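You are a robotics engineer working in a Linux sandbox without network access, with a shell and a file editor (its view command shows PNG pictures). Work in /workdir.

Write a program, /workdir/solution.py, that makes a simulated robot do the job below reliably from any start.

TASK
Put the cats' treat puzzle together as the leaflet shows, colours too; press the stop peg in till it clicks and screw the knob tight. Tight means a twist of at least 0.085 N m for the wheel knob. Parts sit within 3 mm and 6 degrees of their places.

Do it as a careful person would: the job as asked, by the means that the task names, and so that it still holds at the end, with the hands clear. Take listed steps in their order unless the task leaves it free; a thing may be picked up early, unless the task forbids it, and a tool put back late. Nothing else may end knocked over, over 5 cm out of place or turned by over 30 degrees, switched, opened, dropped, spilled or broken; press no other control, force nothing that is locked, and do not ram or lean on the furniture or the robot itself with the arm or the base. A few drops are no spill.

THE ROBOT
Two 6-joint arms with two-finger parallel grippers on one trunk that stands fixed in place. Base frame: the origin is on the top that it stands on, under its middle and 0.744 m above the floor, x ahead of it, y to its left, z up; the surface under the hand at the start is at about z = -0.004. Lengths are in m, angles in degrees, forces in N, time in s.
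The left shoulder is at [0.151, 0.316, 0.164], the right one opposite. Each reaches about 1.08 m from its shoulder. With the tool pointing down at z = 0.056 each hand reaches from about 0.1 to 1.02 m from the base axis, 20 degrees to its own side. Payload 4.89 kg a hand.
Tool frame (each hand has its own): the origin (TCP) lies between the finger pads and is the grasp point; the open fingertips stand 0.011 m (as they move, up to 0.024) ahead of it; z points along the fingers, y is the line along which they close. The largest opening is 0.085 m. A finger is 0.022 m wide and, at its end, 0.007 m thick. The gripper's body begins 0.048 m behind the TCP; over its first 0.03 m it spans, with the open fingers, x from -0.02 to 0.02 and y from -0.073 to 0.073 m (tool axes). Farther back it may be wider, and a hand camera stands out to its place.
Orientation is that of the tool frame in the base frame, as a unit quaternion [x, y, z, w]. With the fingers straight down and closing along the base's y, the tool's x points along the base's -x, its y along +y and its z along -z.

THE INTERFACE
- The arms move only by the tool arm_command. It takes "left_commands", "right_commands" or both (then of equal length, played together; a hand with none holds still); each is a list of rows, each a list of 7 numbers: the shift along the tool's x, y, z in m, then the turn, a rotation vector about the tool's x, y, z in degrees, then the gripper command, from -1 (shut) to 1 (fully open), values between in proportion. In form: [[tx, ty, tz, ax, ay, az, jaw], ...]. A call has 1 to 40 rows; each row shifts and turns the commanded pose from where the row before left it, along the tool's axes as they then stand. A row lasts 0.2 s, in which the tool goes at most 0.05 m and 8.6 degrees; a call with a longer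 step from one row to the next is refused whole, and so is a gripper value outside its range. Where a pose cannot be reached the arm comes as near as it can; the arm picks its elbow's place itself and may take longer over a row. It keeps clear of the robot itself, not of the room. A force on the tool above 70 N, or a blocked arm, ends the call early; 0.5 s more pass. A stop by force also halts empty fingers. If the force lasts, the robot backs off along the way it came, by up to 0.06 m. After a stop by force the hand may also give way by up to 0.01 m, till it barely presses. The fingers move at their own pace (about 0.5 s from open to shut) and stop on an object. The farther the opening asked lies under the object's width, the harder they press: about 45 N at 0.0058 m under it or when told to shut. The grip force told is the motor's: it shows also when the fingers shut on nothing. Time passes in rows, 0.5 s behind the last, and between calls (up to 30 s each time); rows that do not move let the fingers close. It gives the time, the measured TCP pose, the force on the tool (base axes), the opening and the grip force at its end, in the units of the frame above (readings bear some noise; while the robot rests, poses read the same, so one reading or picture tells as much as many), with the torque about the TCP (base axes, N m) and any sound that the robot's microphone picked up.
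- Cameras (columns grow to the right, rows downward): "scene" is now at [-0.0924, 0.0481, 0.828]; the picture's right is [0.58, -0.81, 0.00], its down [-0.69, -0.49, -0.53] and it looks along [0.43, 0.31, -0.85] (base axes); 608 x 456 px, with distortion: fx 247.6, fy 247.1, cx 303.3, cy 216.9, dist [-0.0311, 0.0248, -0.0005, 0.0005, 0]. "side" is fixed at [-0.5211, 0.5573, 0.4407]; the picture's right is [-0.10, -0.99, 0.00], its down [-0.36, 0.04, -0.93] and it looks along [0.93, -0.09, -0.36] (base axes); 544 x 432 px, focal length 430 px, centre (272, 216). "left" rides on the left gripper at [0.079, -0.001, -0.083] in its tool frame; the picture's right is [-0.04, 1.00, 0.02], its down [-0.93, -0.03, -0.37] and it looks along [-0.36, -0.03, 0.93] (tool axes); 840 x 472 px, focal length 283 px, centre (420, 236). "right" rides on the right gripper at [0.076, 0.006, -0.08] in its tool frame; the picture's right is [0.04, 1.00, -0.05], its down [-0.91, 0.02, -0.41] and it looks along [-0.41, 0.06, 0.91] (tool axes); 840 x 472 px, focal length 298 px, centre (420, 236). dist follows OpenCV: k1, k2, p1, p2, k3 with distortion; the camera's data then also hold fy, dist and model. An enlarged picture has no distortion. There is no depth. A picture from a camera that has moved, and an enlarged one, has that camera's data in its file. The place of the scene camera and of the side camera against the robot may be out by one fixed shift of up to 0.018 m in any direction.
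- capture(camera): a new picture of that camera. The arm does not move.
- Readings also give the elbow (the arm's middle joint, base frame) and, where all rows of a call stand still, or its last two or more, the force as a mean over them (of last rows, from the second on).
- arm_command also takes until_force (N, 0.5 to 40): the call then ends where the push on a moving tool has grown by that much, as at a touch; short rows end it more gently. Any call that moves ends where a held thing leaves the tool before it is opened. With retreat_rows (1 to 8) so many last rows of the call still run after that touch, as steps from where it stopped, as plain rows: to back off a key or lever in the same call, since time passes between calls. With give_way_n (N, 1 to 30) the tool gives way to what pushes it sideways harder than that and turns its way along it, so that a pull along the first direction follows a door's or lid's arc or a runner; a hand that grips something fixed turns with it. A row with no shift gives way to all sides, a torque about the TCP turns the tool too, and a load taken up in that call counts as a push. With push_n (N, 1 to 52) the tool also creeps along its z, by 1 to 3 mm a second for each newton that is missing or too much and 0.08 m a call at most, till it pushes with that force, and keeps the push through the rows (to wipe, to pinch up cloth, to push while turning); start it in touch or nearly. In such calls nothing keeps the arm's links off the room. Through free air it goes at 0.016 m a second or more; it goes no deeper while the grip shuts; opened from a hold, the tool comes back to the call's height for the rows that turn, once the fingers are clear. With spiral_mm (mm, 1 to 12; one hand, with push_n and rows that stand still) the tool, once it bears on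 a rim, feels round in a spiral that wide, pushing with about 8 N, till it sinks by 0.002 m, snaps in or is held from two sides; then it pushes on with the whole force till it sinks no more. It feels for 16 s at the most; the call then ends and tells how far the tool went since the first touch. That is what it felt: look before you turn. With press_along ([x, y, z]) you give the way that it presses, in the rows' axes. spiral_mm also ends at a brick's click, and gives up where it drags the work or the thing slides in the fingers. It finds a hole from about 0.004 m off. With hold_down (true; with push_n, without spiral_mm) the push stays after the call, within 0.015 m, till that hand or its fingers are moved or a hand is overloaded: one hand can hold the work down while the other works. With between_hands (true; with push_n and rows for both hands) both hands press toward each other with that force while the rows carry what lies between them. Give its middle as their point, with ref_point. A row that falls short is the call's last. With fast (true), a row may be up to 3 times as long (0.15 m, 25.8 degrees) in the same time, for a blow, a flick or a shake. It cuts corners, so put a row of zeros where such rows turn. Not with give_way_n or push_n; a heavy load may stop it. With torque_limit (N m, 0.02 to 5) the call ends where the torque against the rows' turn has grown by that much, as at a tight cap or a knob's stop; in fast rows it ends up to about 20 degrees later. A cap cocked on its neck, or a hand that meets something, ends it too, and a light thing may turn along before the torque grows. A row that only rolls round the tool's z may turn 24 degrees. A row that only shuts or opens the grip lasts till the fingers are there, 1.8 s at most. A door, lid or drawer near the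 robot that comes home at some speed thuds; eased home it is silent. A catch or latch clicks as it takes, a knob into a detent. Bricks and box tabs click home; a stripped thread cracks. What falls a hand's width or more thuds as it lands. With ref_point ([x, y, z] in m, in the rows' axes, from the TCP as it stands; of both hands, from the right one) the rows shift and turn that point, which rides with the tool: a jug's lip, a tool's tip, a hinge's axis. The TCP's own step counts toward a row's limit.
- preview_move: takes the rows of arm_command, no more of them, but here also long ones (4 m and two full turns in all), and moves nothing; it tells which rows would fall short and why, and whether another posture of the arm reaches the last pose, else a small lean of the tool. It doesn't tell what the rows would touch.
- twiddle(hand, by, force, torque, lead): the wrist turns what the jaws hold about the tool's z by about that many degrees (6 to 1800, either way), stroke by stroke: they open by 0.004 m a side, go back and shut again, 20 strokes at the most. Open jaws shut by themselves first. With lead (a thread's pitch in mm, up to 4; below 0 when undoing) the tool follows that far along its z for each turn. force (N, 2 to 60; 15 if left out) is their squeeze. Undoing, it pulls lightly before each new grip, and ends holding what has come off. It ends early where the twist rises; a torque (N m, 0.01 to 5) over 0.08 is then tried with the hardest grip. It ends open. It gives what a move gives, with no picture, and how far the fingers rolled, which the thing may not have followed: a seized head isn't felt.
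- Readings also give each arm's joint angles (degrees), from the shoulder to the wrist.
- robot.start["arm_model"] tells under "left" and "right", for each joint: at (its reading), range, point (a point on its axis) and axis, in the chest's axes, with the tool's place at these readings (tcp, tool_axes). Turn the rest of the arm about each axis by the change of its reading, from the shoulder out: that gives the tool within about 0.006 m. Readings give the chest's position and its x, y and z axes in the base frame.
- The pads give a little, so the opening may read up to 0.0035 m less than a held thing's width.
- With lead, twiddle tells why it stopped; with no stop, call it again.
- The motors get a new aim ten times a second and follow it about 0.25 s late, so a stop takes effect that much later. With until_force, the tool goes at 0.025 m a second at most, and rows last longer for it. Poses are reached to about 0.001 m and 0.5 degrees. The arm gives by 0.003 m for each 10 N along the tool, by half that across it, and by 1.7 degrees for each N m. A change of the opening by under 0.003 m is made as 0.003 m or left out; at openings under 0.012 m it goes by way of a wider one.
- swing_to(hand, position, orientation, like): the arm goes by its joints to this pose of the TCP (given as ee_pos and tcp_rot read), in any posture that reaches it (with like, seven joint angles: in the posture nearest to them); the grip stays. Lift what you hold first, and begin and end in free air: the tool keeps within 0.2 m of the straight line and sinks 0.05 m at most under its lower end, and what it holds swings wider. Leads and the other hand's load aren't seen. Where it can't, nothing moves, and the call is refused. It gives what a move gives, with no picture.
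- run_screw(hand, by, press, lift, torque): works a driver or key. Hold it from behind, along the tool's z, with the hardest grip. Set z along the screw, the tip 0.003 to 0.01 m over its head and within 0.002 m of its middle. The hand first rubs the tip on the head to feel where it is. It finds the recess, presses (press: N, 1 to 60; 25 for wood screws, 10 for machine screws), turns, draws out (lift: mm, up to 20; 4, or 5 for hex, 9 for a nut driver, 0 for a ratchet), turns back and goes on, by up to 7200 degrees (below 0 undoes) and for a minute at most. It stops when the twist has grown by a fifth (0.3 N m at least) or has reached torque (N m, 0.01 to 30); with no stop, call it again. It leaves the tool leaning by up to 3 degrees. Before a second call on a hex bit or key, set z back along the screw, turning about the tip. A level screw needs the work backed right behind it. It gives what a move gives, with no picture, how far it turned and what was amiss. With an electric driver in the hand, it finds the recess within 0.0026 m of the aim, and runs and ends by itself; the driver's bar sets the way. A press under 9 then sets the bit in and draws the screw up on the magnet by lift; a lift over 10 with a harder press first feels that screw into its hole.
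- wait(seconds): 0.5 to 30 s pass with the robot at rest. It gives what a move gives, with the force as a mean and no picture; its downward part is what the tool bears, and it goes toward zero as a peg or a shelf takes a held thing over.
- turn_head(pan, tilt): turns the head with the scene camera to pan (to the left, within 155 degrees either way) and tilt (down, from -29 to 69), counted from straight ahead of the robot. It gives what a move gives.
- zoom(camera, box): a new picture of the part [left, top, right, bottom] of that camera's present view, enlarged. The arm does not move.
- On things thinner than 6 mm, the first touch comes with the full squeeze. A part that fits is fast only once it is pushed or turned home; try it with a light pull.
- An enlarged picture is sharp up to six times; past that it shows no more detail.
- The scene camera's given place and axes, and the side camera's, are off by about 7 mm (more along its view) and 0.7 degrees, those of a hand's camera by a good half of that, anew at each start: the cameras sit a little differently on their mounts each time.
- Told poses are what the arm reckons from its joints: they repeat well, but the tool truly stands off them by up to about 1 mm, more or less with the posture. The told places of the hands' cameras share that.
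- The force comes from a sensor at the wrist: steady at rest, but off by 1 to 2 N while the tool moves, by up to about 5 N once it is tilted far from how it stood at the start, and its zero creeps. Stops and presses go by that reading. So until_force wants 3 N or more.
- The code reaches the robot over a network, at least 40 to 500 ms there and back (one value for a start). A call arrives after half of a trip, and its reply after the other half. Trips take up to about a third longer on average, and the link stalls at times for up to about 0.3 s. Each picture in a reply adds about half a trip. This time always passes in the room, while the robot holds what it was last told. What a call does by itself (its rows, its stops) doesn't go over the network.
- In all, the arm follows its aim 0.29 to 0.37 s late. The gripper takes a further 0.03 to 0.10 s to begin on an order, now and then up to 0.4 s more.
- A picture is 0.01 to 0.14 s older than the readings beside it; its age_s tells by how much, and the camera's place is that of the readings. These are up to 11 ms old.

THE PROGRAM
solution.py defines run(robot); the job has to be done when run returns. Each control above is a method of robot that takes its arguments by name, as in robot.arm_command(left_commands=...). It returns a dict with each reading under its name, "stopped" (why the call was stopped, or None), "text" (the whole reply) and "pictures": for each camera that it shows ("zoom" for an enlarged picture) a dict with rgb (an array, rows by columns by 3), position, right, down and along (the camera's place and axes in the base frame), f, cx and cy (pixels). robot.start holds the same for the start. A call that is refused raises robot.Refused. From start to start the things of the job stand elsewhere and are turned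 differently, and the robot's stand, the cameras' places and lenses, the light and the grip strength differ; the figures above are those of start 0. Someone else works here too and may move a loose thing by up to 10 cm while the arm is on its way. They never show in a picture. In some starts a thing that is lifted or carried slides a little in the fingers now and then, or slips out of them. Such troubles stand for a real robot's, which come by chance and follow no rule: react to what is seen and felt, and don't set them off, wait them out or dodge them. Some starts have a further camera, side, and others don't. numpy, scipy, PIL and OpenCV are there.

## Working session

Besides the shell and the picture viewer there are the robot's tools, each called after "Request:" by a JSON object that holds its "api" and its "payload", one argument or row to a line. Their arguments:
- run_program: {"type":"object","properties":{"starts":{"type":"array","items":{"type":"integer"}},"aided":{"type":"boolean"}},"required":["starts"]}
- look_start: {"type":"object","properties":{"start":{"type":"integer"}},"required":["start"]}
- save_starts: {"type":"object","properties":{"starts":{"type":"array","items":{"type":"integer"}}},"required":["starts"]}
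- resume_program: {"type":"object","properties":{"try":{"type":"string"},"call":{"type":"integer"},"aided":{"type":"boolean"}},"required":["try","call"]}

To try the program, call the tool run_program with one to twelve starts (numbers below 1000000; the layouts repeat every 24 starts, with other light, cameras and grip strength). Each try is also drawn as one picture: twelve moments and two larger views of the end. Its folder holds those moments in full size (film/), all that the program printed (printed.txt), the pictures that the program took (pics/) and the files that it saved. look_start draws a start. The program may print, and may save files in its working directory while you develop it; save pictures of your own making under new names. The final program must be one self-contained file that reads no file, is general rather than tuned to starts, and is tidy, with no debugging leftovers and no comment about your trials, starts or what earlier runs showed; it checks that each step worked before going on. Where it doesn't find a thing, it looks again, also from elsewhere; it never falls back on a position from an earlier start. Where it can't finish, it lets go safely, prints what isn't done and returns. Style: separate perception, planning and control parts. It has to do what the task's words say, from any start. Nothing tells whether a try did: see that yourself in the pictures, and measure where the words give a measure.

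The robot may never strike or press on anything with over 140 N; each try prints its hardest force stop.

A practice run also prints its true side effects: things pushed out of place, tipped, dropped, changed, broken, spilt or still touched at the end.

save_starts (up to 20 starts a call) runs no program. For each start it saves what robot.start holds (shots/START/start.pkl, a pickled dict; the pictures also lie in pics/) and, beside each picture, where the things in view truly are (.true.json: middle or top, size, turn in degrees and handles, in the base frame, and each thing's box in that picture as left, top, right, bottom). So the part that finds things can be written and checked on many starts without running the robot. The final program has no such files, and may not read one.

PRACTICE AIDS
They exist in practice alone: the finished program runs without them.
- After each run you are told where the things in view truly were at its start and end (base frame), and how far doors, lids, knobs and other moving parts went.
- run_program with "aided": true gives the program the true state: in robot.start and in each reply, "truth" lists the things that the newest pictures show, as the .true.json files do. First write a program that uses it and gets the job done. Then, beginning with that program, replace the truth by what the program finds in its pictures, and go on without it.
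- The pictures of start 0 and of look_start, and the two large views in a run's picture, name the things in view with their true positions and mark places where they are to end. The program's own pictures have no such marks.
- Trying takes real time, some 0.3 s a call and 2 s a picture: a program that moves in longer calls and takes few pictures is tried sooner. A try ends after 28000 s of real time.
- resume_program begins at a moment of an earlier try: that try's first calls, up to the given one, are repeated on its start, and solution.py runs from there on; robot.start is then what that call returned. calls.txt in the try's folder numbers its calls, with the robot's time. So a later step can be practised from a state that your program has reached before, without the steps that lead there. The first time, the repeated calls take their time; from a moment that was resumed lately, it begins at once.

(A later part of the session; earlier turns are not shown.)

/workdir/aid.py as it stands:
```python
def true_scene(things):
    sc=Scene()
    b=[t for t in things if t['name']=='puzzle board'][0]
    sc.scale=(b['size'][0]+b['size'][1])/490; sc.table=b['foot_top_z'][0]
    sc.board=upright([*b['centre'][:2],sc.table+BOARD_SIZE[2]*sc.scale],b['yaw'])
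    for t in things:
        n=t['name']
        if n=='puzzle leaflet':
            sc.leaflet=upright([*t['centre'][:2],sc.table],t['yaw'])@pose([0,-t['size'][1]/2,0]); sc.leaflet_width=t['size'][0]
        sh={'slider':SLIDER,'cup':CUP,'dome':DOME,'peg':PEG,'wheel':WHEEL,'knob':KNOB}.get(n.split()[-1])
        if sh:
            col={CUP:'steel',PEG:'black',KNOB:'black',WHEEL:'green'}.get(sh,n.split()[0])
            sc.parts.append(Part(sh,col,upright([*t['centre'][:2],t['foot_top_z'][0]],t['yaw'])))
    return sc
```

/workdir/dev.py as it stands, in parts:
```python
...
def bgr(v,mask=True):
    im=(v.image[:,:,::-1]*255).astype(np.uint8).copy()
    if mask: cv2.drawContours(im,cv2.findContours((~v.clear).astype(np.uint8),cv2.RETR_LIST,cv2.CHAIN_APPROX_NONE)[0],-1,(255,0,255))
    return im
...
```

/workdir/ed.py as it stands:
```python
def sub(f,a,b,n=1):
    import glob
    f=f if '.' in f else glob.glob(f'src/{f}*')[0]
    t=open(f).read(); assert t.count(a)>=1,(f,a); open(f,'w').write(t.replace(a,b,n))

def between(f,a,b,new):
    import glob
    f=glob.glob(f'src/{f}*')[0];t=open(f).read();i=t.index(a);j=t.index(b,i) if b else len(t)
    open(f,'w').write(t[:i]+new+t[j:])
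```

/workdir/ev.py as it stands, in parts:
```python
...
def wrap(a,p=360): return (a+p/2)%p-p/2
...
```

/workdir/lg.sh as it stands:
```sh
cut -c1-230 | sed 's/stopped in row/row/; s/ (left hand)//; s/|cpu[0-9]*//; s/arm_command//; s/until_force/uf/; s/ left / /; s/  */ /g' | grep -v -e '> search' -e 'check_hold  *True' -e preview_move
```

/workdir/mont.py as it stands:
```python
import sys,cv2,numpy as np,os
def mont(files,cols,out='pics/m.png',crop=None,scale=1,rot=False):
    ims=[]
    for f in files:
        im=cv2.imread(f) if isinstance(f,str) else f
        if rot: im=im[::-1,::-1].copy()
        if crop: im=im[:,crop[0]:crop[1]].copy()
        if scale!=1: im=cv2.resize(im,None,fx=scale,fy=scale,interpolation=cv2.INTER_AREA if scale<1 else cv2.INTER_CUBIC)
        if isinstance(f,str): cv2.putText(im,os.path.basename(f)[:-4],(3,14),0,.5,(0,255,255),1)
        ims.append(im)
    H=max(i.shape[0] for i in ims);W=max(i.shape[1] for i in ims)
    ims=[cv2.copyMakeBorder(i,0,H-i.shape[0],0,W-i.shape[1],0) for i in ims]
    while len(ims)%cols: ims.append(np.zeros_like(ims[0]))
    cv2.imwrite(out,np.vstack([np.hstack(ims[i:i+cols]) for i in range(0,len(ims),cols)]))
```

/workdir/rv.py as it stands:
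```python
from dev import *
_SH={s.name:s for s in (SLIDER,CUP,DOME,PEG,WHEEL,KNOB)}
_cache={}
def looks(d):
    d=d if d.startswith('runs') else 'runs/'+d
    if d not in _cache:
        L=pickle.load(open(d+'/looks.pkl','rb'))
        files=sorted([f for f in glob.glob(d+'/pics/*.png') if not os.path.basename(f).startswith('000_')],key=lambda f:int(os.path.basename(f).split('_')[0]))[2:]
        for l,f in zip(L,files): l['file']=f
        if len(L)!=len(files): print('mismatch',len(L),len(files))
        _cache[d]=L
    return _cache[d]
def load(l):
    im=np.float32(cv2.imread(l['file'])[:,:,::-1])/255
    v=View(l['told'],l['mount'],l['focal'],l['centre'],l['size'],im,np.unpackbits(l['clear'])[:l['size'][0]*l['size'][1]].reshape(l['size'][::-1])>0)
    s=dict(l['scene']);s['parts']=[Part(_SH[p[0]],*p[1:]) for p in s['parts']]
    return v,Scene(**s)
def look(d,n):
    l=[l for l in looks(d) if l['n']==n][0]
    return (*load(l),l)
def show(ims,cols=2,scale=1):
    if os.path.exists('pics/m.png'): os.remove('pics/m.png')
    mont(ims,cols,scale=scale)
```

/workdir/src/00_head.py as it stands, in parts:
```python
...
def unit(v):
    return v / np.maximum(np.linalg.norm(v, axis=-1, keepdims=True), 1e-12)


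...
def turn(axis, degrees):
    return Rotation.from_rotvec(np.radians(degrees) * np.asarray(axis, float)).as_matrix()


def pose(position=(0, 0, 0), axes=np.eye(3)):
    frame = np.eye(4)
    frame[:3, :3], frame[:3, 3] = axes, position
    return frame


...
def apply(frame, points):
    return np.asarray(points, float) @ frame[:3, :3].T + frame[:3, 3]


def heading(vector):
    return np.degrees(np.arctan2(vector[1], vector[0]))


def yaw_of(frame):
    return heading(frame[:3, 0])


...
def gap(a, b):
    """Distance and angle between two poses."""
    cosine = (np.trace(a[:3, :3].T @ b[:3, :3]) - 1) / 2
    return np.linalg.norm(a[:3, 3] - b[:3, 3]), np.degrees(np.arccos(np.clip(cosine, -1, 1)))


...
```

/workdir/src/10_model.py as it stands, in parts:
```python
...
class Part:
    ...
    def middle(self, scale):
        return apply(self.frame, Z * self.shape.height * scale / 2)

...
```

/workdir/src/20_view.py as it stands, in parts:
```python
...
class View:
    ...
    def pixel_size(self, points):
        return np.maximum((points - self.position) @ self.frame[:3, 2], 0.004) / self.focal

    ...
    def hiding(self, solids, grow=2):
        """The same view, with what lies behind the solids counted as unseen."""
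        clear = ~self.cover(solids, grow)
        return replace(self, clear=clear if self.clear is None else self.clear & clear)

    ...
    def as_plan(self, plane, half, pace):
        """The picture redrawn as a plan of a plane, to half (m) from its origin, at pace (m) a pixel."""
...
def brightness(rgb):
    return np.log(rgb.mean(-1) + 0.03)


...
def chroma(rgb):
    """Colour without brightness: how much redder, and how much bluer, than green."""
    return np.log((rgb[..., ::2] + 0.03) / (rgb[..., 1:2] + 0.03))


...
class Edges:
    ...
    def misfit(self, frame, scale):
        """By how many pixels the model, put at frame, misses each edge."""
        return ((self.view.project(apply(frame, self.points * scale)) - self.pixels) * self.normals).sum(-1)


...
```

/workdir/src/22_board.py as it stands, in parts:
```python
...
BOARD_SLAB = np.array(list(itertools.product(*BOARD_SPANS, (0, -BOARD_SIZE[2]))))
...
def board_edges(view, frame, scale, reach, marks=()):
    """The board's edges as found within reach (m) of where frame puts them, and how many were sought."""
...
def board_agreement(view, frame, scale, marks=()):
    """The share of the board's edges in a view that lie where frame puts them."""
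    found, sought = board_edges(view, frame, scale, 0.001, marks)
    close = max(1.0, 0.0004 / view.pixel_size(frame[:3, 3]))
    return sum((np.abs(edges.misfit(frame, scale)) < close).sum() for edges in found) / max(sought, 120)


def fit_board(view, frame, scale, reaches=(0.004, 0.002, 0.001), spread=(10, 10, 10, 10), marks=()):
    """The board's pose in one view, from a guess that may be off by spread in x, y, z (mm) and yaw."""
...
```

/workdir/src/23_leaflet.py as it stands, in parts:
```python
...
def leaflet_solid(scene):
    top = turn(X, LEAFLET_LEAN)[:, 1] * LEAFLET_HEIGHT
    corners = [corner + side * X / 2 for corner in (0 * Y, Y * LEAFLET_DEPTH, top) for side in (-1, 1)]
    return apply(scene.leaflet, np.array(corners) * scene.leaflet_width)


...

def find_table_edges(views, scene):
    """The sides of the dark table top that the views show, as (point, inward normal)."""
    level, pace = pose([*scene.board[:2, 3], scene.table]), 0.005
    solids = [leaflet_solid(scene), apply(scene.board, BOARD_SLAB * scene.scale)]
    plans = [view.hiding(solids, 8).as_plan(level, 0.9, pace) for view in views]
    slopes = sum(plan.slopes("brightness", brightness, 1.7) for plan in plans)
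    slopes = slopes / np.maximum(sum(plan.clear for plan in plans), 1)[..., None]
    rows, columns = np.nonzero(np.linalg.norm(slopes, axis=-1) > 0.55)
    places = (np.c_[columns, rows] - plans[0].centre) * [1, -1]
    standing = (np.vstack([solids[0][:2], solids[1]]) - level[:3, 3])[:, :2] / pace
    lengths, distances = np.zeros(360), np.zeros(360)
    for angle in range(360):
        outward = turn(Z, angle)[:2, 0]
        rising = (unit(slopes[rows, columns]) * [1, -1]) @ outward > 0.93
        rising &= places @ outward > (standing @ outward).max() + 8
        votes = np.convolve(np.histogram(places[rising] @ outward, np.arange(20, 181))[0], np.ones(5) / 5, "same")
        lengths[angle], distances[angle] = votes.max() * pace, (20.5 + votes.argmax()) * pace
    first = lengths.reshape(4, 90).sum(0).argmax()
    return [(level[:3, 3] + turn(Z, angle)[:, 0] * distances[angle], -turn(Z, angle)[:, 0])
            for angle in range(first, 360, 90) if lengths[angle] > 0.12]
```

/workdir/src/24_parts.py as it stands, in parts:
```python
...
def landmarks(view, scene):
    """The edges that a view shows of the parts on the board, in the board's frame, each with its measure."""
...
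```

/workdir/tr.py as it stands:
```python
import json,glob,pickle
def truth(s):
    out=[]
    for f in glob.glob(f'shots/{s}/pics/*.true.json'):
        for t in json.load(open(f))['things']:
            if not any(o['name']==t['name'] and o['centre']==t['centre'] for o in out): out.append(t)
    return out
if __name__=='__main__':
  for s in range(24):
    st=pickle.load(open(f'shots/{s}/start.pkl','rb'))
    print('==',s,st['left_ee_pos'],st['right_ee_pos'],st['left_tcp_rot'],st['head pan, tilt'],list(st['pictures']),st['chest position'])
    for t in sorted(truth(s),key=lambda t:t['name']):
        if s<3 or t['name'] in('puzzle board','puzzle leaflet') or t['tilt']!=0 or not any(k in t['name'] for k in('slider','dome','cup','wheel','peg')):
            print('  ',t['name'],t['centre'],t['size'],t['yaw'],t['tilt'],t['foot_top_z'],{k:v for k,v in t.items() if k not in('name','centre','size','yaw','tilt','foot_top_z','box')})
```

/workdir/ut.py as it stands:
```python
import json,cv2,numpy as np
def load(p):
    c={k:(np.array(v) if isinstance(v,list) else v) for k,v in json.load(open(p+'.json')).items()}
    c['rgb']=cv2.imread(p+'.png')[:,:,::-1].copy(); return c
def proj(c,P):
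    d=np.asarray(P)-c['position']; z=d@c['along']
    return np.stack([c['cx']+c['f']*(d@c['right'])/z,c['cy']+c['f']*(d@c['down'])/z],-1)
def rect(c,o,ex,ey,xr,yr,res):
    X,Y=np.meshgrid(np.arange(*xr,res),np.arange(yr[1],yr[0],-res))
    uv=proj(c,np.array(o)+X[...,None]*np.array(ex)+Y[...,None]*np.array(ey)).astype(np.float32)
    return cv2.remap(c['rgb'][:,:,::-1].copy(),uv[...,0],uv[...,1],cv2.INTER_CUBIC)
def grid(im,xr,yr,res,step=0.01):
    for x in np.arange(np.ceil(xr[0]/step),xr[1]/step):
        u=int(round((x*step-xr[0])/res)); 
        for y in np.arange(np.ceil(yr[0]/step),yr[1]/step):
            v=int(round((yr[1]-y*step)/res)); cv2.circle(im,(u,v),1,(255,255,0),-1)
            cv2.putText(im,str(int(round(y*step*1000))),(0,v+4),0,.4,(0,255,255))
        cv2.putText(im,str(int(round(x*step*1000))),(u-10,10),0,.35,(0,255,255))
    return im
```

View /workdir/pics/m.png

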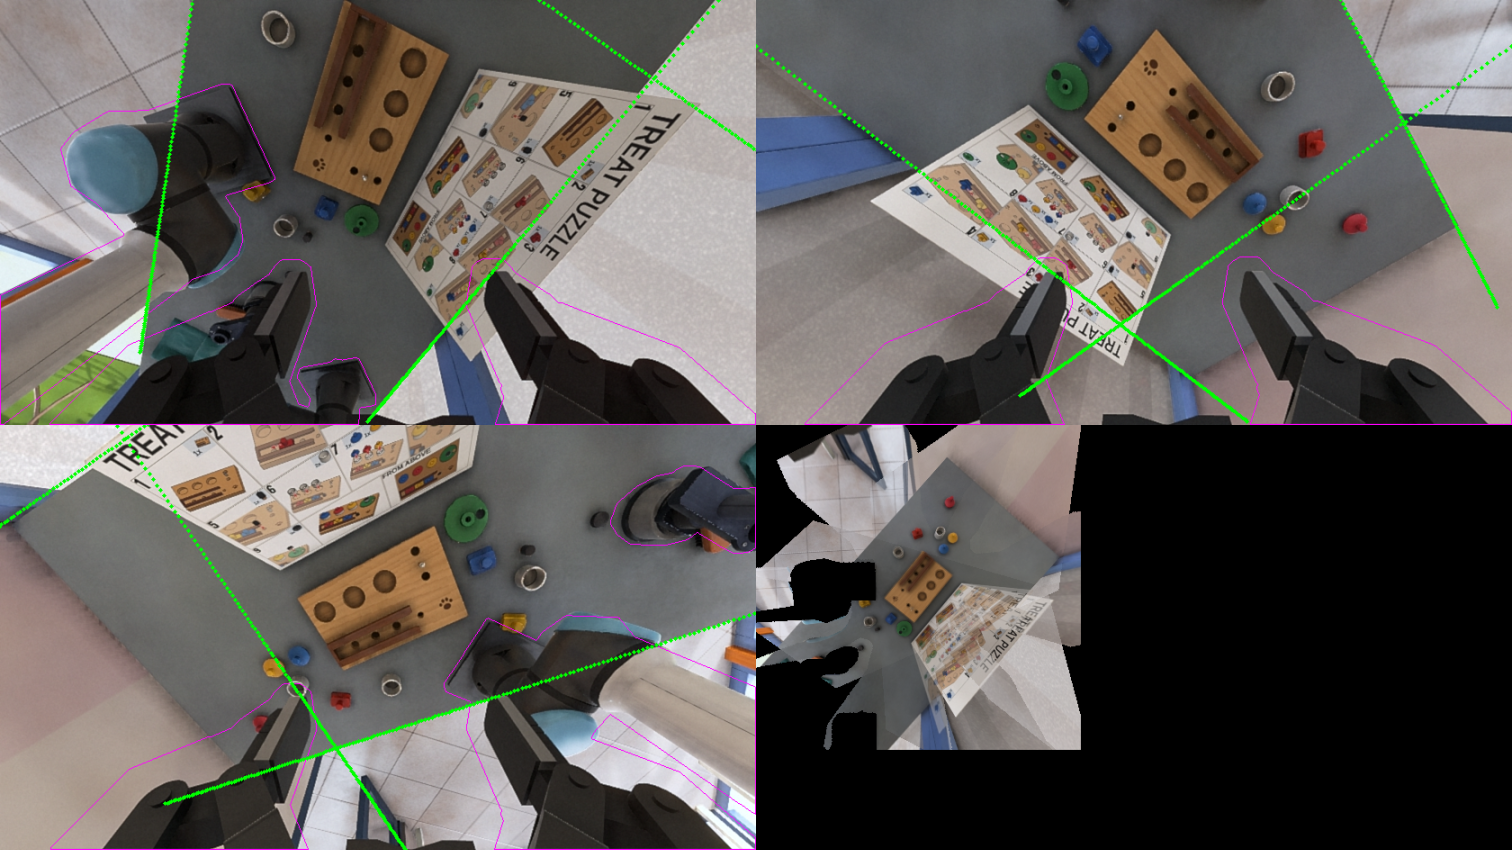

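```bash
cd /workdir && cat > t_edge.py <<'E'
from rv import *
import io,contextlib
def cases():
    if os.path.exists('pics/edge.pkl'): C=pickle.load(open('pics/edge.pkl','rb'))
    else: C={}
    for d in sorted(glob.glob('runs/*_start*')):
        s=int(d.split('start')[1].split('_')[0])
        if s in C and C[s][0]>=d or not os.path.exists(d+'/looks.pkl'): continue
        try:
            with contextlib.redirect_stdout(io.StringIO()): L=looks(d)
            g=[l for l in L if 'get_bearings' in l['by'] and 'calibrate' not in l['by']][-3:]
            a=[l for l in L if 'read_leaflet' in l['by']][0]
        except Exception as e: continue
        if len(g)==3: C[s]=(d,g,a)
    pickle.dump(C,open('pics/edge.pkl','wb'))
    return C
def case(c):
    d,g,a=c
    vs=[load(l)[0] for l in g]
    for v in vs: v.mount=a['mount']
    return vs,load(a)[1]
def fmt(sc,edges):
    o={}
    for p,n in edges:
        ang=wrap(heading(-n)-yaw_of(sc.leaflet)); k=int(np.round(ang/90))%4
        o[k]='%4.0f %.2f'%(wrap(heading(-n),90),-n@(p-sc.board[:3,3]))
    return ' | '.join(o.get(k,'    -    ') for k in range(4))
if __name__=='__main__':
    C=cases()
    for s in sorted(C,key=lambda s:(s%24,s)):
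        vs,sc=case(C[s])
        print('%3d'%s,fmt(sc,sc.edges), ('  ==>  '+fmt(sc,find_table_edges(vs,sc))) if len(sys.argv)>1 else '')
E
python3 t_edge.py
```

```text
  0     -     |  -39 0.48 |  -39 0.65 |  -39 0.35 
 24     -     |  -39 0.48 |  -39 0.65 |  -39 0.35 
 48     -     |  -39 0.48 |  -39 0.65 |  -39 0.35 
  1     -     |   45 0.51 |  -45 0.64 |  -45 0.36 
 25     -     |   45 0.47 |  -45 0.63 |  -45 0.36 
 49     -     |   45 0.52 |  -45 0.64 |  -45 0.36 
  2     -     |  -43 0.50 |  -43 0.64 |  -43 0.33 
 26     -     |  -43 0.51 |  -43 0.63 |  -43 0.33 
 50     -     |  -43 0.51 |  -43 0.65 |  -43 0.33 
  3     -     |  -38 0.46 |  -38 0.65 |  -38 0.37 
 27     -     |  -38 0.46 |  -38 0.64 |  -38 0.38 
 51     -     |  -38 0.46 |  -38 0.64 |  -38 0.37 
  4     -     |  -37 0.46 |  -37 0.68 |  -37 0.38 
 28  -36 0.63 |  -36 0.45 |  -36 0.68 |  -36 0.37 
 52     -     |  -36 0.45 |  -36 0.67 |  -36 0.37 
  5     -     |  -42 0.49 |  -42 0.63 |  -42 0.35 
 53     -     |  -42 0.54 |  -42 0.63 |  -42 0.35 
  6     -     |  -37 0.44 |  -37 0.68 |  -37 0.40 
 54     -     |  -37 0.44 |  -37 0.66 |  -37 0.40 
  7     -     |  -35 0.52 |  -35 0.64 |  -35 0.31 
 31     -     |  -35 0.52 |  -35 0.63 |  -35 0.31 
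 55     -     |     -     |  -36 0.64 |  -36 0.31 
  8     -     |  -42 0.48 |  -42 0.65 |  -42 0.36 
 56     -     |  -42 0.48 |  -42 0.31 |  -42 0.36 
  9     -     |  -44 0.41 |  -44 0.66 |  -44 0.42 
 33     -     |   45 0.42 |  -45 0.67 |  -45 0.42 
 57     -     |   45 0.42 |  -45 0.66 |  -45 0.42 
 10     -     |   -7 0.52 |   -7 0.65 |   -7 0.32 
 34     -     |   -7 0.52 |   -7 0.66 |   -7 0.32 
 58     -     |   -8 0.51 |   -8 0.66 |   -8 0.32 
 11     -     |  -39 0.46 |  -39 0.63 |  -39 0.38 
 35     -     |  -39 0.45 |  -39 0.62 |  -39 0.38 
 59     -     |  -39 0.47 |  -39 0.62 |  -39 0.38 
 12     -     |  -31 0.54 |  -31 0.64 |  -31 0.29 
 36     -     |  -31 0.53 |  -31 0.64 |  -31 0.29 
 13     -     |  -43 0.44 |  -43 0.66 |  -43 0.39 
 37     -     |  -43 0.44 |  -43 0.66 |  -43 0.39 
 14     -     |  -40 0.48 |  -40 0.63 |  -40 0.37 
 38     -     |  -39 0.46 |  -39 0.64 |  -39 0.37 
 15     -     |  -40 0.50 |  -40 0.65 |  -40 0.33 
 39     -     |  -40 0.50 |  -40 0.64 |  -40 0.33 
 16     -     |  -38 0.51 |  -38 0.65 |  -38 0.32 
 40     -     |  -38 0.52 |  -38 0.63 |  -38 0.32 
 17     -     |  -36 0.47 |  -36 0.65 |  -36 0.36 
 41     -     |  -36 0.47 |  -36 0.65 |  -36 0.36 
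 18     -     |  -40 0.54 |  -40 0.64 |  -40 0.29 
 19     -     |   -4 0.50 |   -4 0.68 |   -4 0.33 
 43     -     |   -4 0.51 |   -4 0.68 |   -4 0.33 
 20     -     |  -31 0.53 |  -31 0.66 |  -31 0.30 
 44     -     |  -31 0.53 |  -31 0.66 |  -31 0.30 
 21     -     |   -7 0.49 |   -7 0.61 |   -7 0.34 
 45     -     |   -7 0.49 |   -7 0.62 |   -7 0.34 
 22     -     |   45 0.40 |  -45 0.69 |  -45 0.42 
 46     -     |   44 0.41 |   44 0.68 |   44 0.43 
 23     -     |   45 0.48 |  -45 0.63 |  -45 0.35 
 47     -     |   45 0.48 |  -45 0.63 |  -45 0.35 
```

```bash
cd /workdir && python3 - <<'E'
from ed import *
between('23','def find_table_edges',None,'''def table_coloured(plan):
    """Mask of the pixels of a plan that have the colour that prevails in its middle."""
    rows, columns = np.indices(plan.size) - plan.centre[:, None, None]
    usual = np.median(plan.image[plan.clear & (np.hypot(rows, columns) < len(rows) / 5)], axis=0)
    return (plan.clear & (np.abs(brightness(plan.image) - brightness(usual)) < 0.3)
            & (np.linalg.norm(chroma(plan.image) - chroma(usual), axis=-1) < 0.1))


def find_table_edges(views, scene):
    """The sides of the dark table top that the views show, as (point, inward normal).

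    A side is a line across which it gets lighter, and over which the plain top does not go on.
    """
    level, pace = pose([*scene.board[:2, 3], scene.table]), 0.005
    solids = [leaflet_solid(scene), apply(scene.board, BOARD_SLAB * scene.scale)]
    plans = [view.hiding(solids, 8).as_plan(level, 0.9, pace) for view in views]
    slopes = sum(plan.slopes("lightness", lambda rgb: np.log(rgb.max(-1) + 0.03), 1.7) for plan in plans)
    slopes = slopes * [1, -1] / np.maximum(sum(plan.clear for plan in plans), 1)[..., None]
    places = (np.dstack(np.indices(plans[0].size)[::-1]) - plans[0].centre) * [1, -1]
    steepness = np.linalg.norm(slopes, axis=-1)
    steep, uphill = places[steepness > 0.4], unit(slopes[steepness > 0.4])
    plain = places[(steepness < 0.2) & np.any([table_coloured(plan) for plan in plans], axis=0)]
    standing = (np.vstack([solids[0][:2], solids[1]]) - level[:3, 3])[:, :2] / pace
    lengths, distances = np.zeros(360), np.zeros(360)
    for angle in range(360):
        outward = turn(Z, angle)[:2, 0]
        bins = np.arange(int((standing @ outward).max()) + 8, 181)
        votes = np.histogram(steep[uphill @ outward > 0.9] @ outward, bins)[0] - np.histogram(plain @ outward, bins)[0]
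        votes = np.convolve(votes, np.ones(5) / 5, "same")
        lengths[angle], distances[angle] = votes.max() * pace, (bins[votes.argmax()] + 0.5) * pace
    first = lengths.reshape(4, 90).sum(0).argmax()
    find_table_edges.last = np.sort(lengths[first::90])  # DEV
    return [(level[:3, 3] + turn(Z, angle)[:, 0] * distances[angle], -turn(Z, angle)[:, 0])
            for angle in range(first, 360, 90) if lengths[angle] > 0.12]


''')
sub('t_edge.py',"if len(sys.argv)>1 else '')","if len(sys.argv)>1 else '',getattr(find_table_edges,'last',np.zeros(0)).round(2))")
E
python3 t_edge.py 1 | sed 's/  */ /g'
```

```text
 0 - | -39 0.48 | -39 0.65 | -39 0.35 ==> - | -39 0.49 | -39 0.65 | -39 0.35 [-0. 0.44 0.79 1.01]
 24 - | -39 0.48 | -39 0.65 | -39 0.35 ==> - | -39 0.48 | -39 0.65 | -39 0.35 [0. 0.5 0.8 1.01]
 48 - | -39 0.48 | -39 0.65 | -39 0.35 ==> - | -39 0.48 | -39 0.66 | -39 0.35 [0. 0.63 0.79 1.08]
 1 - | 45 0.51 | -45 0.64 | -45 0.36 ==> - | 45 0.51 | -45 0.64 | -45 0.36 [0.03 0.27 0.7 0.97]
 25 - | 45 0.47 | -45 0.63 | -45 0.36 ==> - | 45 0.47 | -45 0.63 | -45 0.36 [0.01 0.4 0.63 0.91]
 49 - | 45 0.52 | -45 0.64 | -45 0.36 ==> - | 45 0.51 | -45 0.63 | -45 0.36 [0.02 0.38 0.7 1. ]
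 2 - | -43 0.50 | -43 0.64 | -43 0.33 ==> - | -43 0.51 | -43 0.63 | -43 0.33 [0. 0.57 0.73 1.01]
 26 - | -43 0.51 | -43 0.63 | -43 0.33 ==> - | -43 0.51 | -43 0.64 | -43 0.33 [-0.01 0.31 0.75 0.94]
 50 - | -43 0.51 | -43 0.65 | -43 0.33 ==> - | -43 0.51 | -43 0.65 | -43 0.33 [0.04 0.24 0.69 1.02]
 3 - | -38 0.46 | -38 0.65 | -38 0.37 ==> - | -38 0.46 | -38 0.65 | -38 0.37 [0. 0.56 0.81 0.84]
 27 - | -38 0.46 | -38 0.64 | -38 0.38 ==> - | -39 0.46 | -39 0.64 | -39 0.37 [0.02 0.56 0.78 0.93]
 51 - | -38 0.46 | -38 0.64 | -38 0.37 ==> - | -38 0.46 | -38 0.64 | -38 0.37 [0.03 0.52 0.73 0.74]
 4 - | -37 0.46 | -37 0.68 | -37 0.38 ==> - | -37 0.47 | -37 0.68 | -37 0.38 [0. 0.54 0.75 0.93]
 28 -36 0.63 | -36 0.45 | -36 0.68 | -36 0.37 ==> - | -37 0.46 | -37 0.68 | -37 0.37 [-0.01 0.48 0.78 0.88]
 52 - | -36 0.45 | -36 0.67 | -36 0.37 ==> - | -37 0.46 | -37 0.67 | -37 0.37 [0. 0.48 0.79 0.92]
 5 - | -42 0.49 | -42 0.63 | -42 0.35 ==> - | -42 0.49 | -42 0.64 | -42 0.35 [0.05 0.38 0.72 0.75]
 53 - | -42 0.54 | -42 0.63 | -42 0.35 ==> - | -42 0.54 | -42 0.63 | -42 0.34 [0.02 0.39 0.73 0.77]
 6 - | -37 0.44 | -37 0.68 | -37 0.40 ==> - | -37 0.44 | -37 0.69 | -37 0.40 [0.01 0.67 0.72 0.89]
 54 - | -37 0.44 | -37 0.66 | -37 0.40 ==> - | -37 0.44 | -37 0.66 | -37 0.40 [-0.02 0.55 0.79 0.82]
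 7 - | -35 0.52 | -35 0.64 | -35 0.31 ==> - | -35 0.53 | -35 0.63 | -35 0.31 [0.06 0.26 0.77 0.78]
 31 - | -35 0.52 | -35 0.63 | -35 0.31 ==> - | -35 0.52 | -35 0.62 | -35 0.31 [0.07 0.43 0.78 0.78]
 55 - | - | -36 0.64 | -36 0.31 ==> - | -36 0.53 | -36 0.65 | -36 0.31 [0.1 0.19 0.72 0.79]
 8 - | -42 0.48 | -42 0.65 | -42 0.36 ==> - | -42 0.48 | -42 0.65 | -42 0.36 [0. 0.43 0.8 0.86]
 56 - | -42 0.48 | -42 0.31 | -42 0.36 ==> - | -42 0.48 | -42 0.67 | -42 0.36 [0.01 0.41 0.73 0.94]
 9 - | -44 0.41 | -44 0.66 | -44 0.42 ==> - | 45 0.42 | -45 0.66 | -45 0.42 [-0.02 0.47 0.77 0.95]
 33 - | 45 0.42 | -45 0.67 | -45 0.42 ==> - | 45 0.46 | -45 0.67 | -45 0.42 [0.02 0.39 0.77 1.03]
 57 - | 45 0.42 | -45 0.66 | -45 0.42 ==> - | 45 0.42 | -45 0.66 | -45 0.42 [0.05 0.48 0.8 0.98]
 10 - | -7 0.52 | -7 0.65 | -7 0.32 ==> - | -7 0.52 | -7 0.65 | -7 0.32 [0. 0.29 0.44 0.78]
 34 - | -7 0.52 | -7 0.66 | -7 0.32 ==> - | -7 0.52 | -7 0.66 | -7 0.32 [0. 0.32 0.52 0.72]
 58 - | -8 0.51 | -8 0.66 | -8 0.32 ==> - | -7 0.52 | -7 0.66 | -7 0.32 [0.03 0.37 0.46 0.71]
 11 - | -39 0.46 | -39 0.63 | -39 0.38 ==> - | -39 0.46 | -39 0.64 | -39 0.38 [0. 0.33 0.7 0.97]
 35 - | -39 0.45 | -39 0.62 | -39 0.38 ==> - | -39 0.46 | -39 0.62 | -39 0.38 [0. 0.36 0.76 0.8 ]
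 59 - | -39 0.47 | -39 0.62 | -39 0.38 ==> - | -39 0.46 | -39 0.63 | -39 0.38 [0.03 0.25 0.74 1.01]
 12 - | -31 0.54 | -31 0.64 | -31 0.29 ==> - | -31 0.54 | -31 0.64 | -31 0.29 [0. 0.42 0.8 0.85]
 36 - | -31 0.53 | -31 0.64 | -31 0.29 ==> - | -31 0.54 | -31 0.64 | -31 0.29 [0. 0.58 0.79 0.88]
 13 - | -43 0.44 | -43 0.66 | -43 0.39 ==> - | -43 0.45 | -43 0.66 | -43 0.39 [-0. 0.63 0.73 0.88]
 37 - | -43 0.44 | -43 0.66 | -43 0.39 ==> - | -43 0.45 | -43 0.66 | -43 0.39 [-0. 0.5 0.77 0.89]
 14 - | -40 0.48 | -40 0.63 | -40 0.37 ==> - | -40 0.48 | -40 0.65 | -40 0.37 [-0.01 0.41 0.65 0.73]
 38 - | -39 0.46 | -39 0.64 | -39 0.37 ==> - | -39 0.47 | -39 0.65 | -39 0.37 [0.07 0.4 0.76 0.82]
 15 - | -40 0.50 | -40 0.65 | -40 0.33 ==> - | -40 0.51 | -40 0.65 | -40 0.33 [0. 0.33 0.63 0.96]
 39 - | -40 0.50 | -40 0.64 | -40 0.33 ==> - | -40 0.51 | -40 0.63 | -40 0.33 [0. 0.32 0.74 0.99]
 16 - | -38 0.51 | -38 0.65 | -38 0.32 ==> - | -38 0.52 | -38 0.65 | -38 0.32 [0. 0.53 0.78 0.87]
 40 - | -38 0.52 | -38 0.63 | -38 0.32 ==> - | -38 0.52 | -38 0.63 | -38 0.32 [0. 0.55 0.79 0.84]
 17 - | -36 0.47 | -36 0.65 | -36 0.36 ==> - | -36 0.47 | -36 0.64 | -36 0.36 [0.01 0.25 0.76 0.76]
 41 - | -36 0.47 | -36 0.65 | -36 0.36 ==> - | -36 0.48 | -36 0.65 | -36 0.36 [0. 0.47 0.78 0.93]
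 18 - | -40 0.54 | -40 0.64 | -40 0.29 ==> - | -40 0.54 | -40 0.65 | -40 0.29 [0. 0.27 0.7 0.94]
 19 - | -4 0.50 | -4 0.68 | -4 0.33 ==> - | -4 0.50 | -4 0.68 | -4 0.33 [0. 0.59 0.63 0.73]
 43 - | -4 0.51 | -4 0.68 | -4 0.33 ==> - | -4 0.50 | -4 0.68 | -4 0.33 [0.03 0.42 0.56 0.74]
 20 - | -31 0.53 | -31 0.66 | -31 0.30 ==> - | -31 0.54 | -31 0.66 | -31 0.29 [0.02 0.34 0.76 0.76]
 44 - | -31 0.53 | -31 0.66 | -31 0.30 ==> - | -31 0.54 | -31 0.65 | -31 0.30 [0. 0.43 0.78 0.86]
 21 - | -7 0.49 | -7 0.61 | -7 0.34 ==> - | -7 0.49 | -7 0.61 | -7 0.34 [0.01 0.5 0.63 0.78]
 45 - | -7 0.49 | -7 0.62 | -7 0.34 ==> - | -6 0.50 | -6 0.62 | -6 0.34 [0.02 0.42 0.59 0.75]
 22 - | 45 0.40 | -45 0.69 | -45 0.42 ==> - | 45 0.41 | -45 0.69 | -45 0.42 [0. 0.33 0.76 0.95]
 46 - | 44 0.41 | 44 0.68 | 44 0.43 ==> - | 44 0.41 | 44 0.67 | 44 0.43 [0. 0.53 0.76 0.88]
 23 - | 45 0.48 | -45 0.63 | -45 0.35 ==> - | 45 0.48 | -45 0.63 | -45 0.35 [0.03 0.56 0.88 0.95]
 47 - | 45 0.48 | -45 0.63 | -45 0.35 ==> - | 45 0.48 | -45 0.63 | -45 0.35 [0.05 0.62 0.87 0.97]
```

```bash
cd /workdir && python3 - <<'E'
from ed import *
sub('23','lengths[angle] > 0.12','lengths[angle] > 0.14')
E
sed -n 108,126p runs/032_start53/log.txt | sh lg.sh; for d in runs/026* runs/031* runs/032*; do echo $d $(grep 'push_n' $d/log.txt | sed -E "s/.*push_n': ([0-9]+).*, ([0-9.]+)\] F \[.*, (.*)\] open [0-9.]+ \[('heard)?.*/\1:\2:\3\4/") $(grep 'approach black stop peg' $d/log.txt | tail -1| grep -o 'tilt.*'); done; grep -n '^25[0-3]' runs/032_start53/calls.txt | cut -c1-600
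```

```text
[242|374s] approach black stop peg tilt 8
[243|374s] track_board True 
[249|384s] {'uf': 3.0} [0.2194, 0.2561, 0.0671] F [-0.9, -0.6, 1.6] open 0.0 ['row 9: FORCE']
[250|387s] {'push_n': 20} [0.2214, 0.2555, 0.0656] F [-0.1, 0.6, 21.2] open 0.0 []
[251|390s] {'push_n': 35} [0.2222, 0.2556, 0.065] F [-4.8, 1.5, 33.8] open 0.0 []
[252|392s] {'push_n': 45} [0.2217, 0.2553, 0.0622] F [0.1, -1.3, 0.9] open 0.0 ['heard: snap', 'row 8: the force on the tool passed its limit at 82 N (the readings are from after the
[254|396s] {'uf': 3.0} [0.2206, 0.2554, 0.0625] F [0.4, -0.2, -0.2] open 0.0 ['row 7: FORCE']
[256|398s] track_board True 
[257|398s] inspect black stop peg True sc 0.91
[257|398s] check_seat black stop peg off [-0.22 0.94 0.03] 0.0
[257|398s] > complete steel cup
[257|398s] > take steel cup
runs/026_start17 [219|378s|cpu27] arm_command {'push_n': 20} [0.3071, 0.3294, 0.0661] F [-6.8, 0.8, 20.3] open 0.0 ['heard: snap'] tilt 0
runs/026_start19 [219|300s|cpu27] arm_command {'push_n': 20} [0.2458, 0.1483, 0.0647] F [-3.0, 2.4, 19.9] open 0.0 [] [220|302s|cpu27] arm_command {'push_n': 35} [0.2457, 0.1487, 0.061] F [-8.2, 5.9, 36.5] open 0.0 ['heard: snap'] tilt 0
runs/026_start22 [224|345s|cpu28] arm_command {'push_n': 20} [0.3116, 0.2328, 0.0686] F [-4.4, 0.1, 20.7] open 0.0 [] [225|348s|cpu28] arm_command {'push_n': 35} [0.3108, 0.2329, 0.0638] F [-9.7, 2.9, 36.7] open 0.0 ['heard: snap'] tilt 0
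runs/026_start24 [239|406s|cpu30] arm_command {'push_n': 20} [0.3117, 0.3821, 0.0658] F [-5.5, -1.5, 18.9] open 0.0 ['heard: snap'] tilt 0
runs/026_start25 [215|278s|cpu27] arm_command {'push_n': 20} [0.3769, 0.3644, 0.0659] F [-2.2, -0.5, 17.9] open 0.0 ['heard: snap'] tilt 0
runs/026_start26 [230|296s|cpu28] arm_command {'push_n': 20} [0.3377, 0.3969, 0.0633] F [-3.5, -0.3, 17.7] open 0.0 ['heard: snap'] tilt 1
runs/026_start27 [238|363s|cpu28] arm_command {'push_n': 20} [0.2792, 0.3122, 0.0671] F [-7.8, -0.5, 21.5] open 0.0 ['heard: snap'] tilt 0
runs/026_start28 [268|338s|cpu30] arm_command {'push_n': 20} [0.3188, 0.2939, 0.0648] F [-5.2, 0.4, 19.0] open 0.0 [] [269|340s|cpu30] arm_command {'push_n': 35} [0.3189, 0.2941, 0.0611] F [-8.6, -2.6, 37.1] open 0.0 ['heard: snap'] tilt 0
runs/026_start31 [247|413s|cpu33] arm_command {'push_n': 20} [0.1749, 0.2393, 0.066] F [-4.6, 0.3, 19.2] open 0.0 ['heard: snap'] tilt 8
runs/026_start33 [222|331s|cpu27] arm_command {'push_n': 20} [0.3966, 0.2706, 0.0637] F [-6.8, 0.4, 21.0] open 0.0 ['heard: snap'] tilt 0
runs/026_start34 [229|303s|cpu28] arm_command {'push_n': 20} [0.1982, -0.0048, 0.0595] F [-3.3, 5.4, 22.2] open 0.0 ['heard: snap'] tilt 0
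runs/026_start35 [267|433s|cpu32] arm_command {'push_n': 20} [0.331, 0.3986, 0.0652] F [-5.5, -1.6, 22.3] open 0.0 ['heard: snap'] tilt 0
runs/031_start36 [241|327s|cpu32] arm_command {'push_n': 20} [0.192, 0.3168, 0.0673] F [-3.7, 0.8, 19.6] open 0.0 ['heard: snap'] tilt 16
runs/031_start37 [217|296s|cpu29] arm_command {'push_n': 20} [0.3277, 0.2879, 0.0555] F [-7.8, 0.5, 20.6] open 0.0 ['heard: snap'] tilt 0
runs/031_start38 [232|339s|cpu30] arm_command {'push_n': 20} [0.3328, 0.3289, 0.0584] F [-6.2, -1.3, 22.1] open 0.0 ['heard: snap'] tilt 0
runs/031_start39 [224|304s|cpu30] arm_command {'push_n': 20} [0.3209, 0.3713, 0.067] F [-6.2, -1.7, 22.2] open 0.0 ['heard: snap'] tilt 0
runs/031_start40 [235|326s|cpu32] arm_command {'push_n': 20} [0.2327, 0.3008, 0.0659] F [-3.2, 2.1, 19.4] open 0.0 ['heard: snap'] tilt 8
runs/031_start41 [218|292s|cpu30] arm_command {'push_n': 20} [0.3068, 0.3291, 0.0706] F [-3.9, 0.3, 20.8] open 0.0 [] [219|295s|cpu30] arm_command {'push_n': 35} [0.3071, 0.3293, 0.0661] F [-11.3, -1.2, 36.7] open 0.0 ['heard: snap'] tilt 0
runs/031_start43 [218|350s|cpu29] arm_command {'push_n': 20} [0.2465, 0.1484, 0.065] F [-2.8, 1.0, 18.2] open 0.0 [] [219|353s|cpu29] arm_command {'push_n': 35} [0.246, 0.1485, 0.0605] F [-7.2, 5.4, 34.0] open 0.0 ['heard: snap'] tilt 0
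runs/031_start44 [218|267s|cpu30] arm_command {'push_n': 20} [0.1971, 0.2922, 0.0621] F [-0.3, -0.5, 19.0] open 0.0 [] [219|269s|cpu30] arm_command {'push_n': 35} [0.1964, 0.2921, 0.0583] F [-8.3, 4.0, 36.6] open 0.0 ['heard: snap'] tilt 16
runs/031_start45 [249|297s|cpu31] arm_command {'push_n': 20} [0.2376, 0.0922, 0.0575] F [-3.6, 3.1, 20.4] open 0.0 ['heard: snap'] tilt 0
runs/031_start46 [226|373s|cpu30] arm_command {'push_n': 20} [0.3103, 0.2341, 0.0642] F [-5.5, 1.6, 18.4] open 0.0 ['heard: snap'] tilt 0
runs/031_start47 [246|406s|cpu34] arm_command {'push_n': 20} [0.3073, 0.3453, 0.0631] F [-6.6, -1.0, 22.5] open 0.0 ['heard: snap'] tilt 0
runs/032_start48 [216|304s|cpu30] arm_command {'push_n': 20} [0.3114, 0.3824, 0.0656] F [-4.1, -1.9, 18.8] open 0.0 ['heard: snap'] tilt 0
runs/032_start49 [221|292s|cpu29] arm_command {'push_n': 20} [0.3763, 0.3651, 0.069] F [-5.2, -1.1, 18.4] open 0.0 [] [222|294s|cpu29] arm_command {'push_n': 35} [0.3769, 0.365, 0.0688] F [-6.3, -0.3, 35.0] open 0.0 [] [223|296s|cpu29] arm_command {'push_n': 45} [0.3766, 0.3648, 0.0648] F [-10.4, -0.9, 46.9] open 0.0 ['heard: snap'] tilt 0
runs/032_start50 [216|310s|cpu29] arm_command {'push_n': 20} [0.3391, 0.3967, 0.0656] F [-4.5, -1.0, 17.8] open 0.0 [] [217|312s|cpu29] arm_command {'push_n': 35} [0.3392, 0.3966, 0.0633] F [-10.8, -2.5, 36.1] open 0.0 ['heard: snap'] tilt 0
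runs/032_start51 [221|317s|cpu30] arm_command {'push_n': 20} [0.2794, 0.3119, 0.0679] F [-4.1, -1.2, 16.9] open 0.0 ['heard: snap'] tilt 0
runs/032_start52 [265|394s|cpu34] arm_command {'push_n': 20} [0.318, 0.2929, 0.0646] F [-4.2, 0.2, 17.6] open 0.0 [] [266|396s|cpu34] arm_command {'push_n': 35} [0.3188, 0.2928, 0.064] F [-4.8, -1.3, 34.5] open 0.0 [] [267|398s|cpu34] arm_command {'push_n': 45} [0.3184, 0.2928, 0.0605] F [-11.2, -2.4, 44.9] open 0.0 ['heard: snap'] tilt 0
runs/032_start53 [250|387s|cpu33] arm_command {'push_n': 20} [0.2214, 0.2555, 0.0656] F [-0.1, 0.6, 21.2] open 0.0 [] [251|390s|cpu33] arm_command {'push_n': 35} [0.2222, 0.2556, 0.065] F [-4.8, 1.5, 33.8] open 0.0 [] [252|392s|cpu33] arm_command {'push_n': 45} [0.2217, 0.2553, 0.0622] F [0.1, -1.3, 0.9] open 0.0 ['heard: snap', 'stopped in row 8 (left hand): the force on the tool passed its limit at 82 N (the readings are from after the '] tilt 8
runs/032_start54 [234|337s|cpu31] arm_command {'push_n': 20} [0.2846, 0.2876, 0.064] F [-3.7, 3.5, 20.1] open 0.0 ['heard: snap'] tilt 0
runs/032_start55 [246|436s|cpu35] arm_command {'push_n': 20} [0.1752, 0.2373, 0.0697] F [-1.5, -0.4, 19.8] open 0.0 [] [247|439s|cpu35] arm_command {'push_n': 35} [0.1756, 0.2366, 0.0692] F [-3.8, -0.7, 35.3] open 0.0 [] [248|442s|cpu35] arm_command {'push_n': 45} [0.1748, 0.2371, 0.0655] F [-7.6, 3.2, 44.8] open 0.0 ['heard: snap'] tilt 8
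runs/032_start56 [246|412s|cpu35] arm_command {'push_n': 20} [0.322, 0.3691, 0.0613] F [-6.7, -1.5, 21.2] open 0.0 ['heard: snap'] tilt 0
runs/032_start57 [209|356s|cpu29] arm_command {'push_n': 20} [0.3958, 0.2706, 0.0635] F [-5.1, 1.2, 18.5] open 0.0 ['heard: snap'] tilt 0
runs/032_start58 [246|328s|cpu32] arm_command {'push_n': 20} [0.1991, -0.0047, 0.0635] F [-2.2, 4.1, 19.4] open 0.0 [] [247|330s|cpu32] arm_command {'push_n': 35} [0.199, -0.0046, 0.0591] F [-5.0, 8.9, 37.1] open 0.0 ['heard: snap'] tilt 0
runs/032_start59 [224|316s|cpu31] arm_command {'push_n': 20} [0.3306, 0.3994, 0.0706] F [-2.4, -0.6, 20.5] open 0.0 [] [225|318s|cpu31] arm_command {'push_n': 35} [0.331, 0.3998, 0.0695] F [-5.1, -2.9, 34.8] open 0.0 [] [226|321s|cpu31] arm_command {'push_n': 45} [0.3311, 0.3996, 0.0649] F [-6.9, -1.7, 43.9] open 0.0 ['heard: snap'] tilt 0
250:250 386.9 s arm_command
251:251 389.5 s arm_command
252:252 392.3 s arm_command
253:253 393.4 s arm_command
```

```bash
cd /workdir && python3 - <<E
from rv import *
import dev
v,sc,r=look('032_start48',435)
scale=sc.scale;marks=landmarks(v,sc)
bare=v.hiding([s for p in sc.parts for s in p.solids(scale)],3)
near=fit_board(bare,sc.board,scale,(0.002,0.001,0.001),(0.7,0.7,0.01,0.5),marks)
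print(board_agreement(bare,near,scale,marks),gap(near,sc.board))
found,n=board_edges(bare,near,scale,0.001,marks)
im=bgr(bare)
close=max(1.0,0.0004/v.pixel_size(near[:3,3]))
for e in found:
    m=e.misfit(near,scale);print(len(e),(abs(m)<close).sum())
    for q,k in zip(e.pixels,m): cv2.circle(im,tuple(q.astype(int)),2,(0,255,0) if abs(k)<close else (0,0,255),-1)
print(n,close)
show([im],1,1.6)
E
```

```text
0.49166666666666664 (np.float64(0.0003205132267646464), np.float64(0.008362537278269399))
9 9
6 6
8 8
15 9
29 27
70 1.0
```

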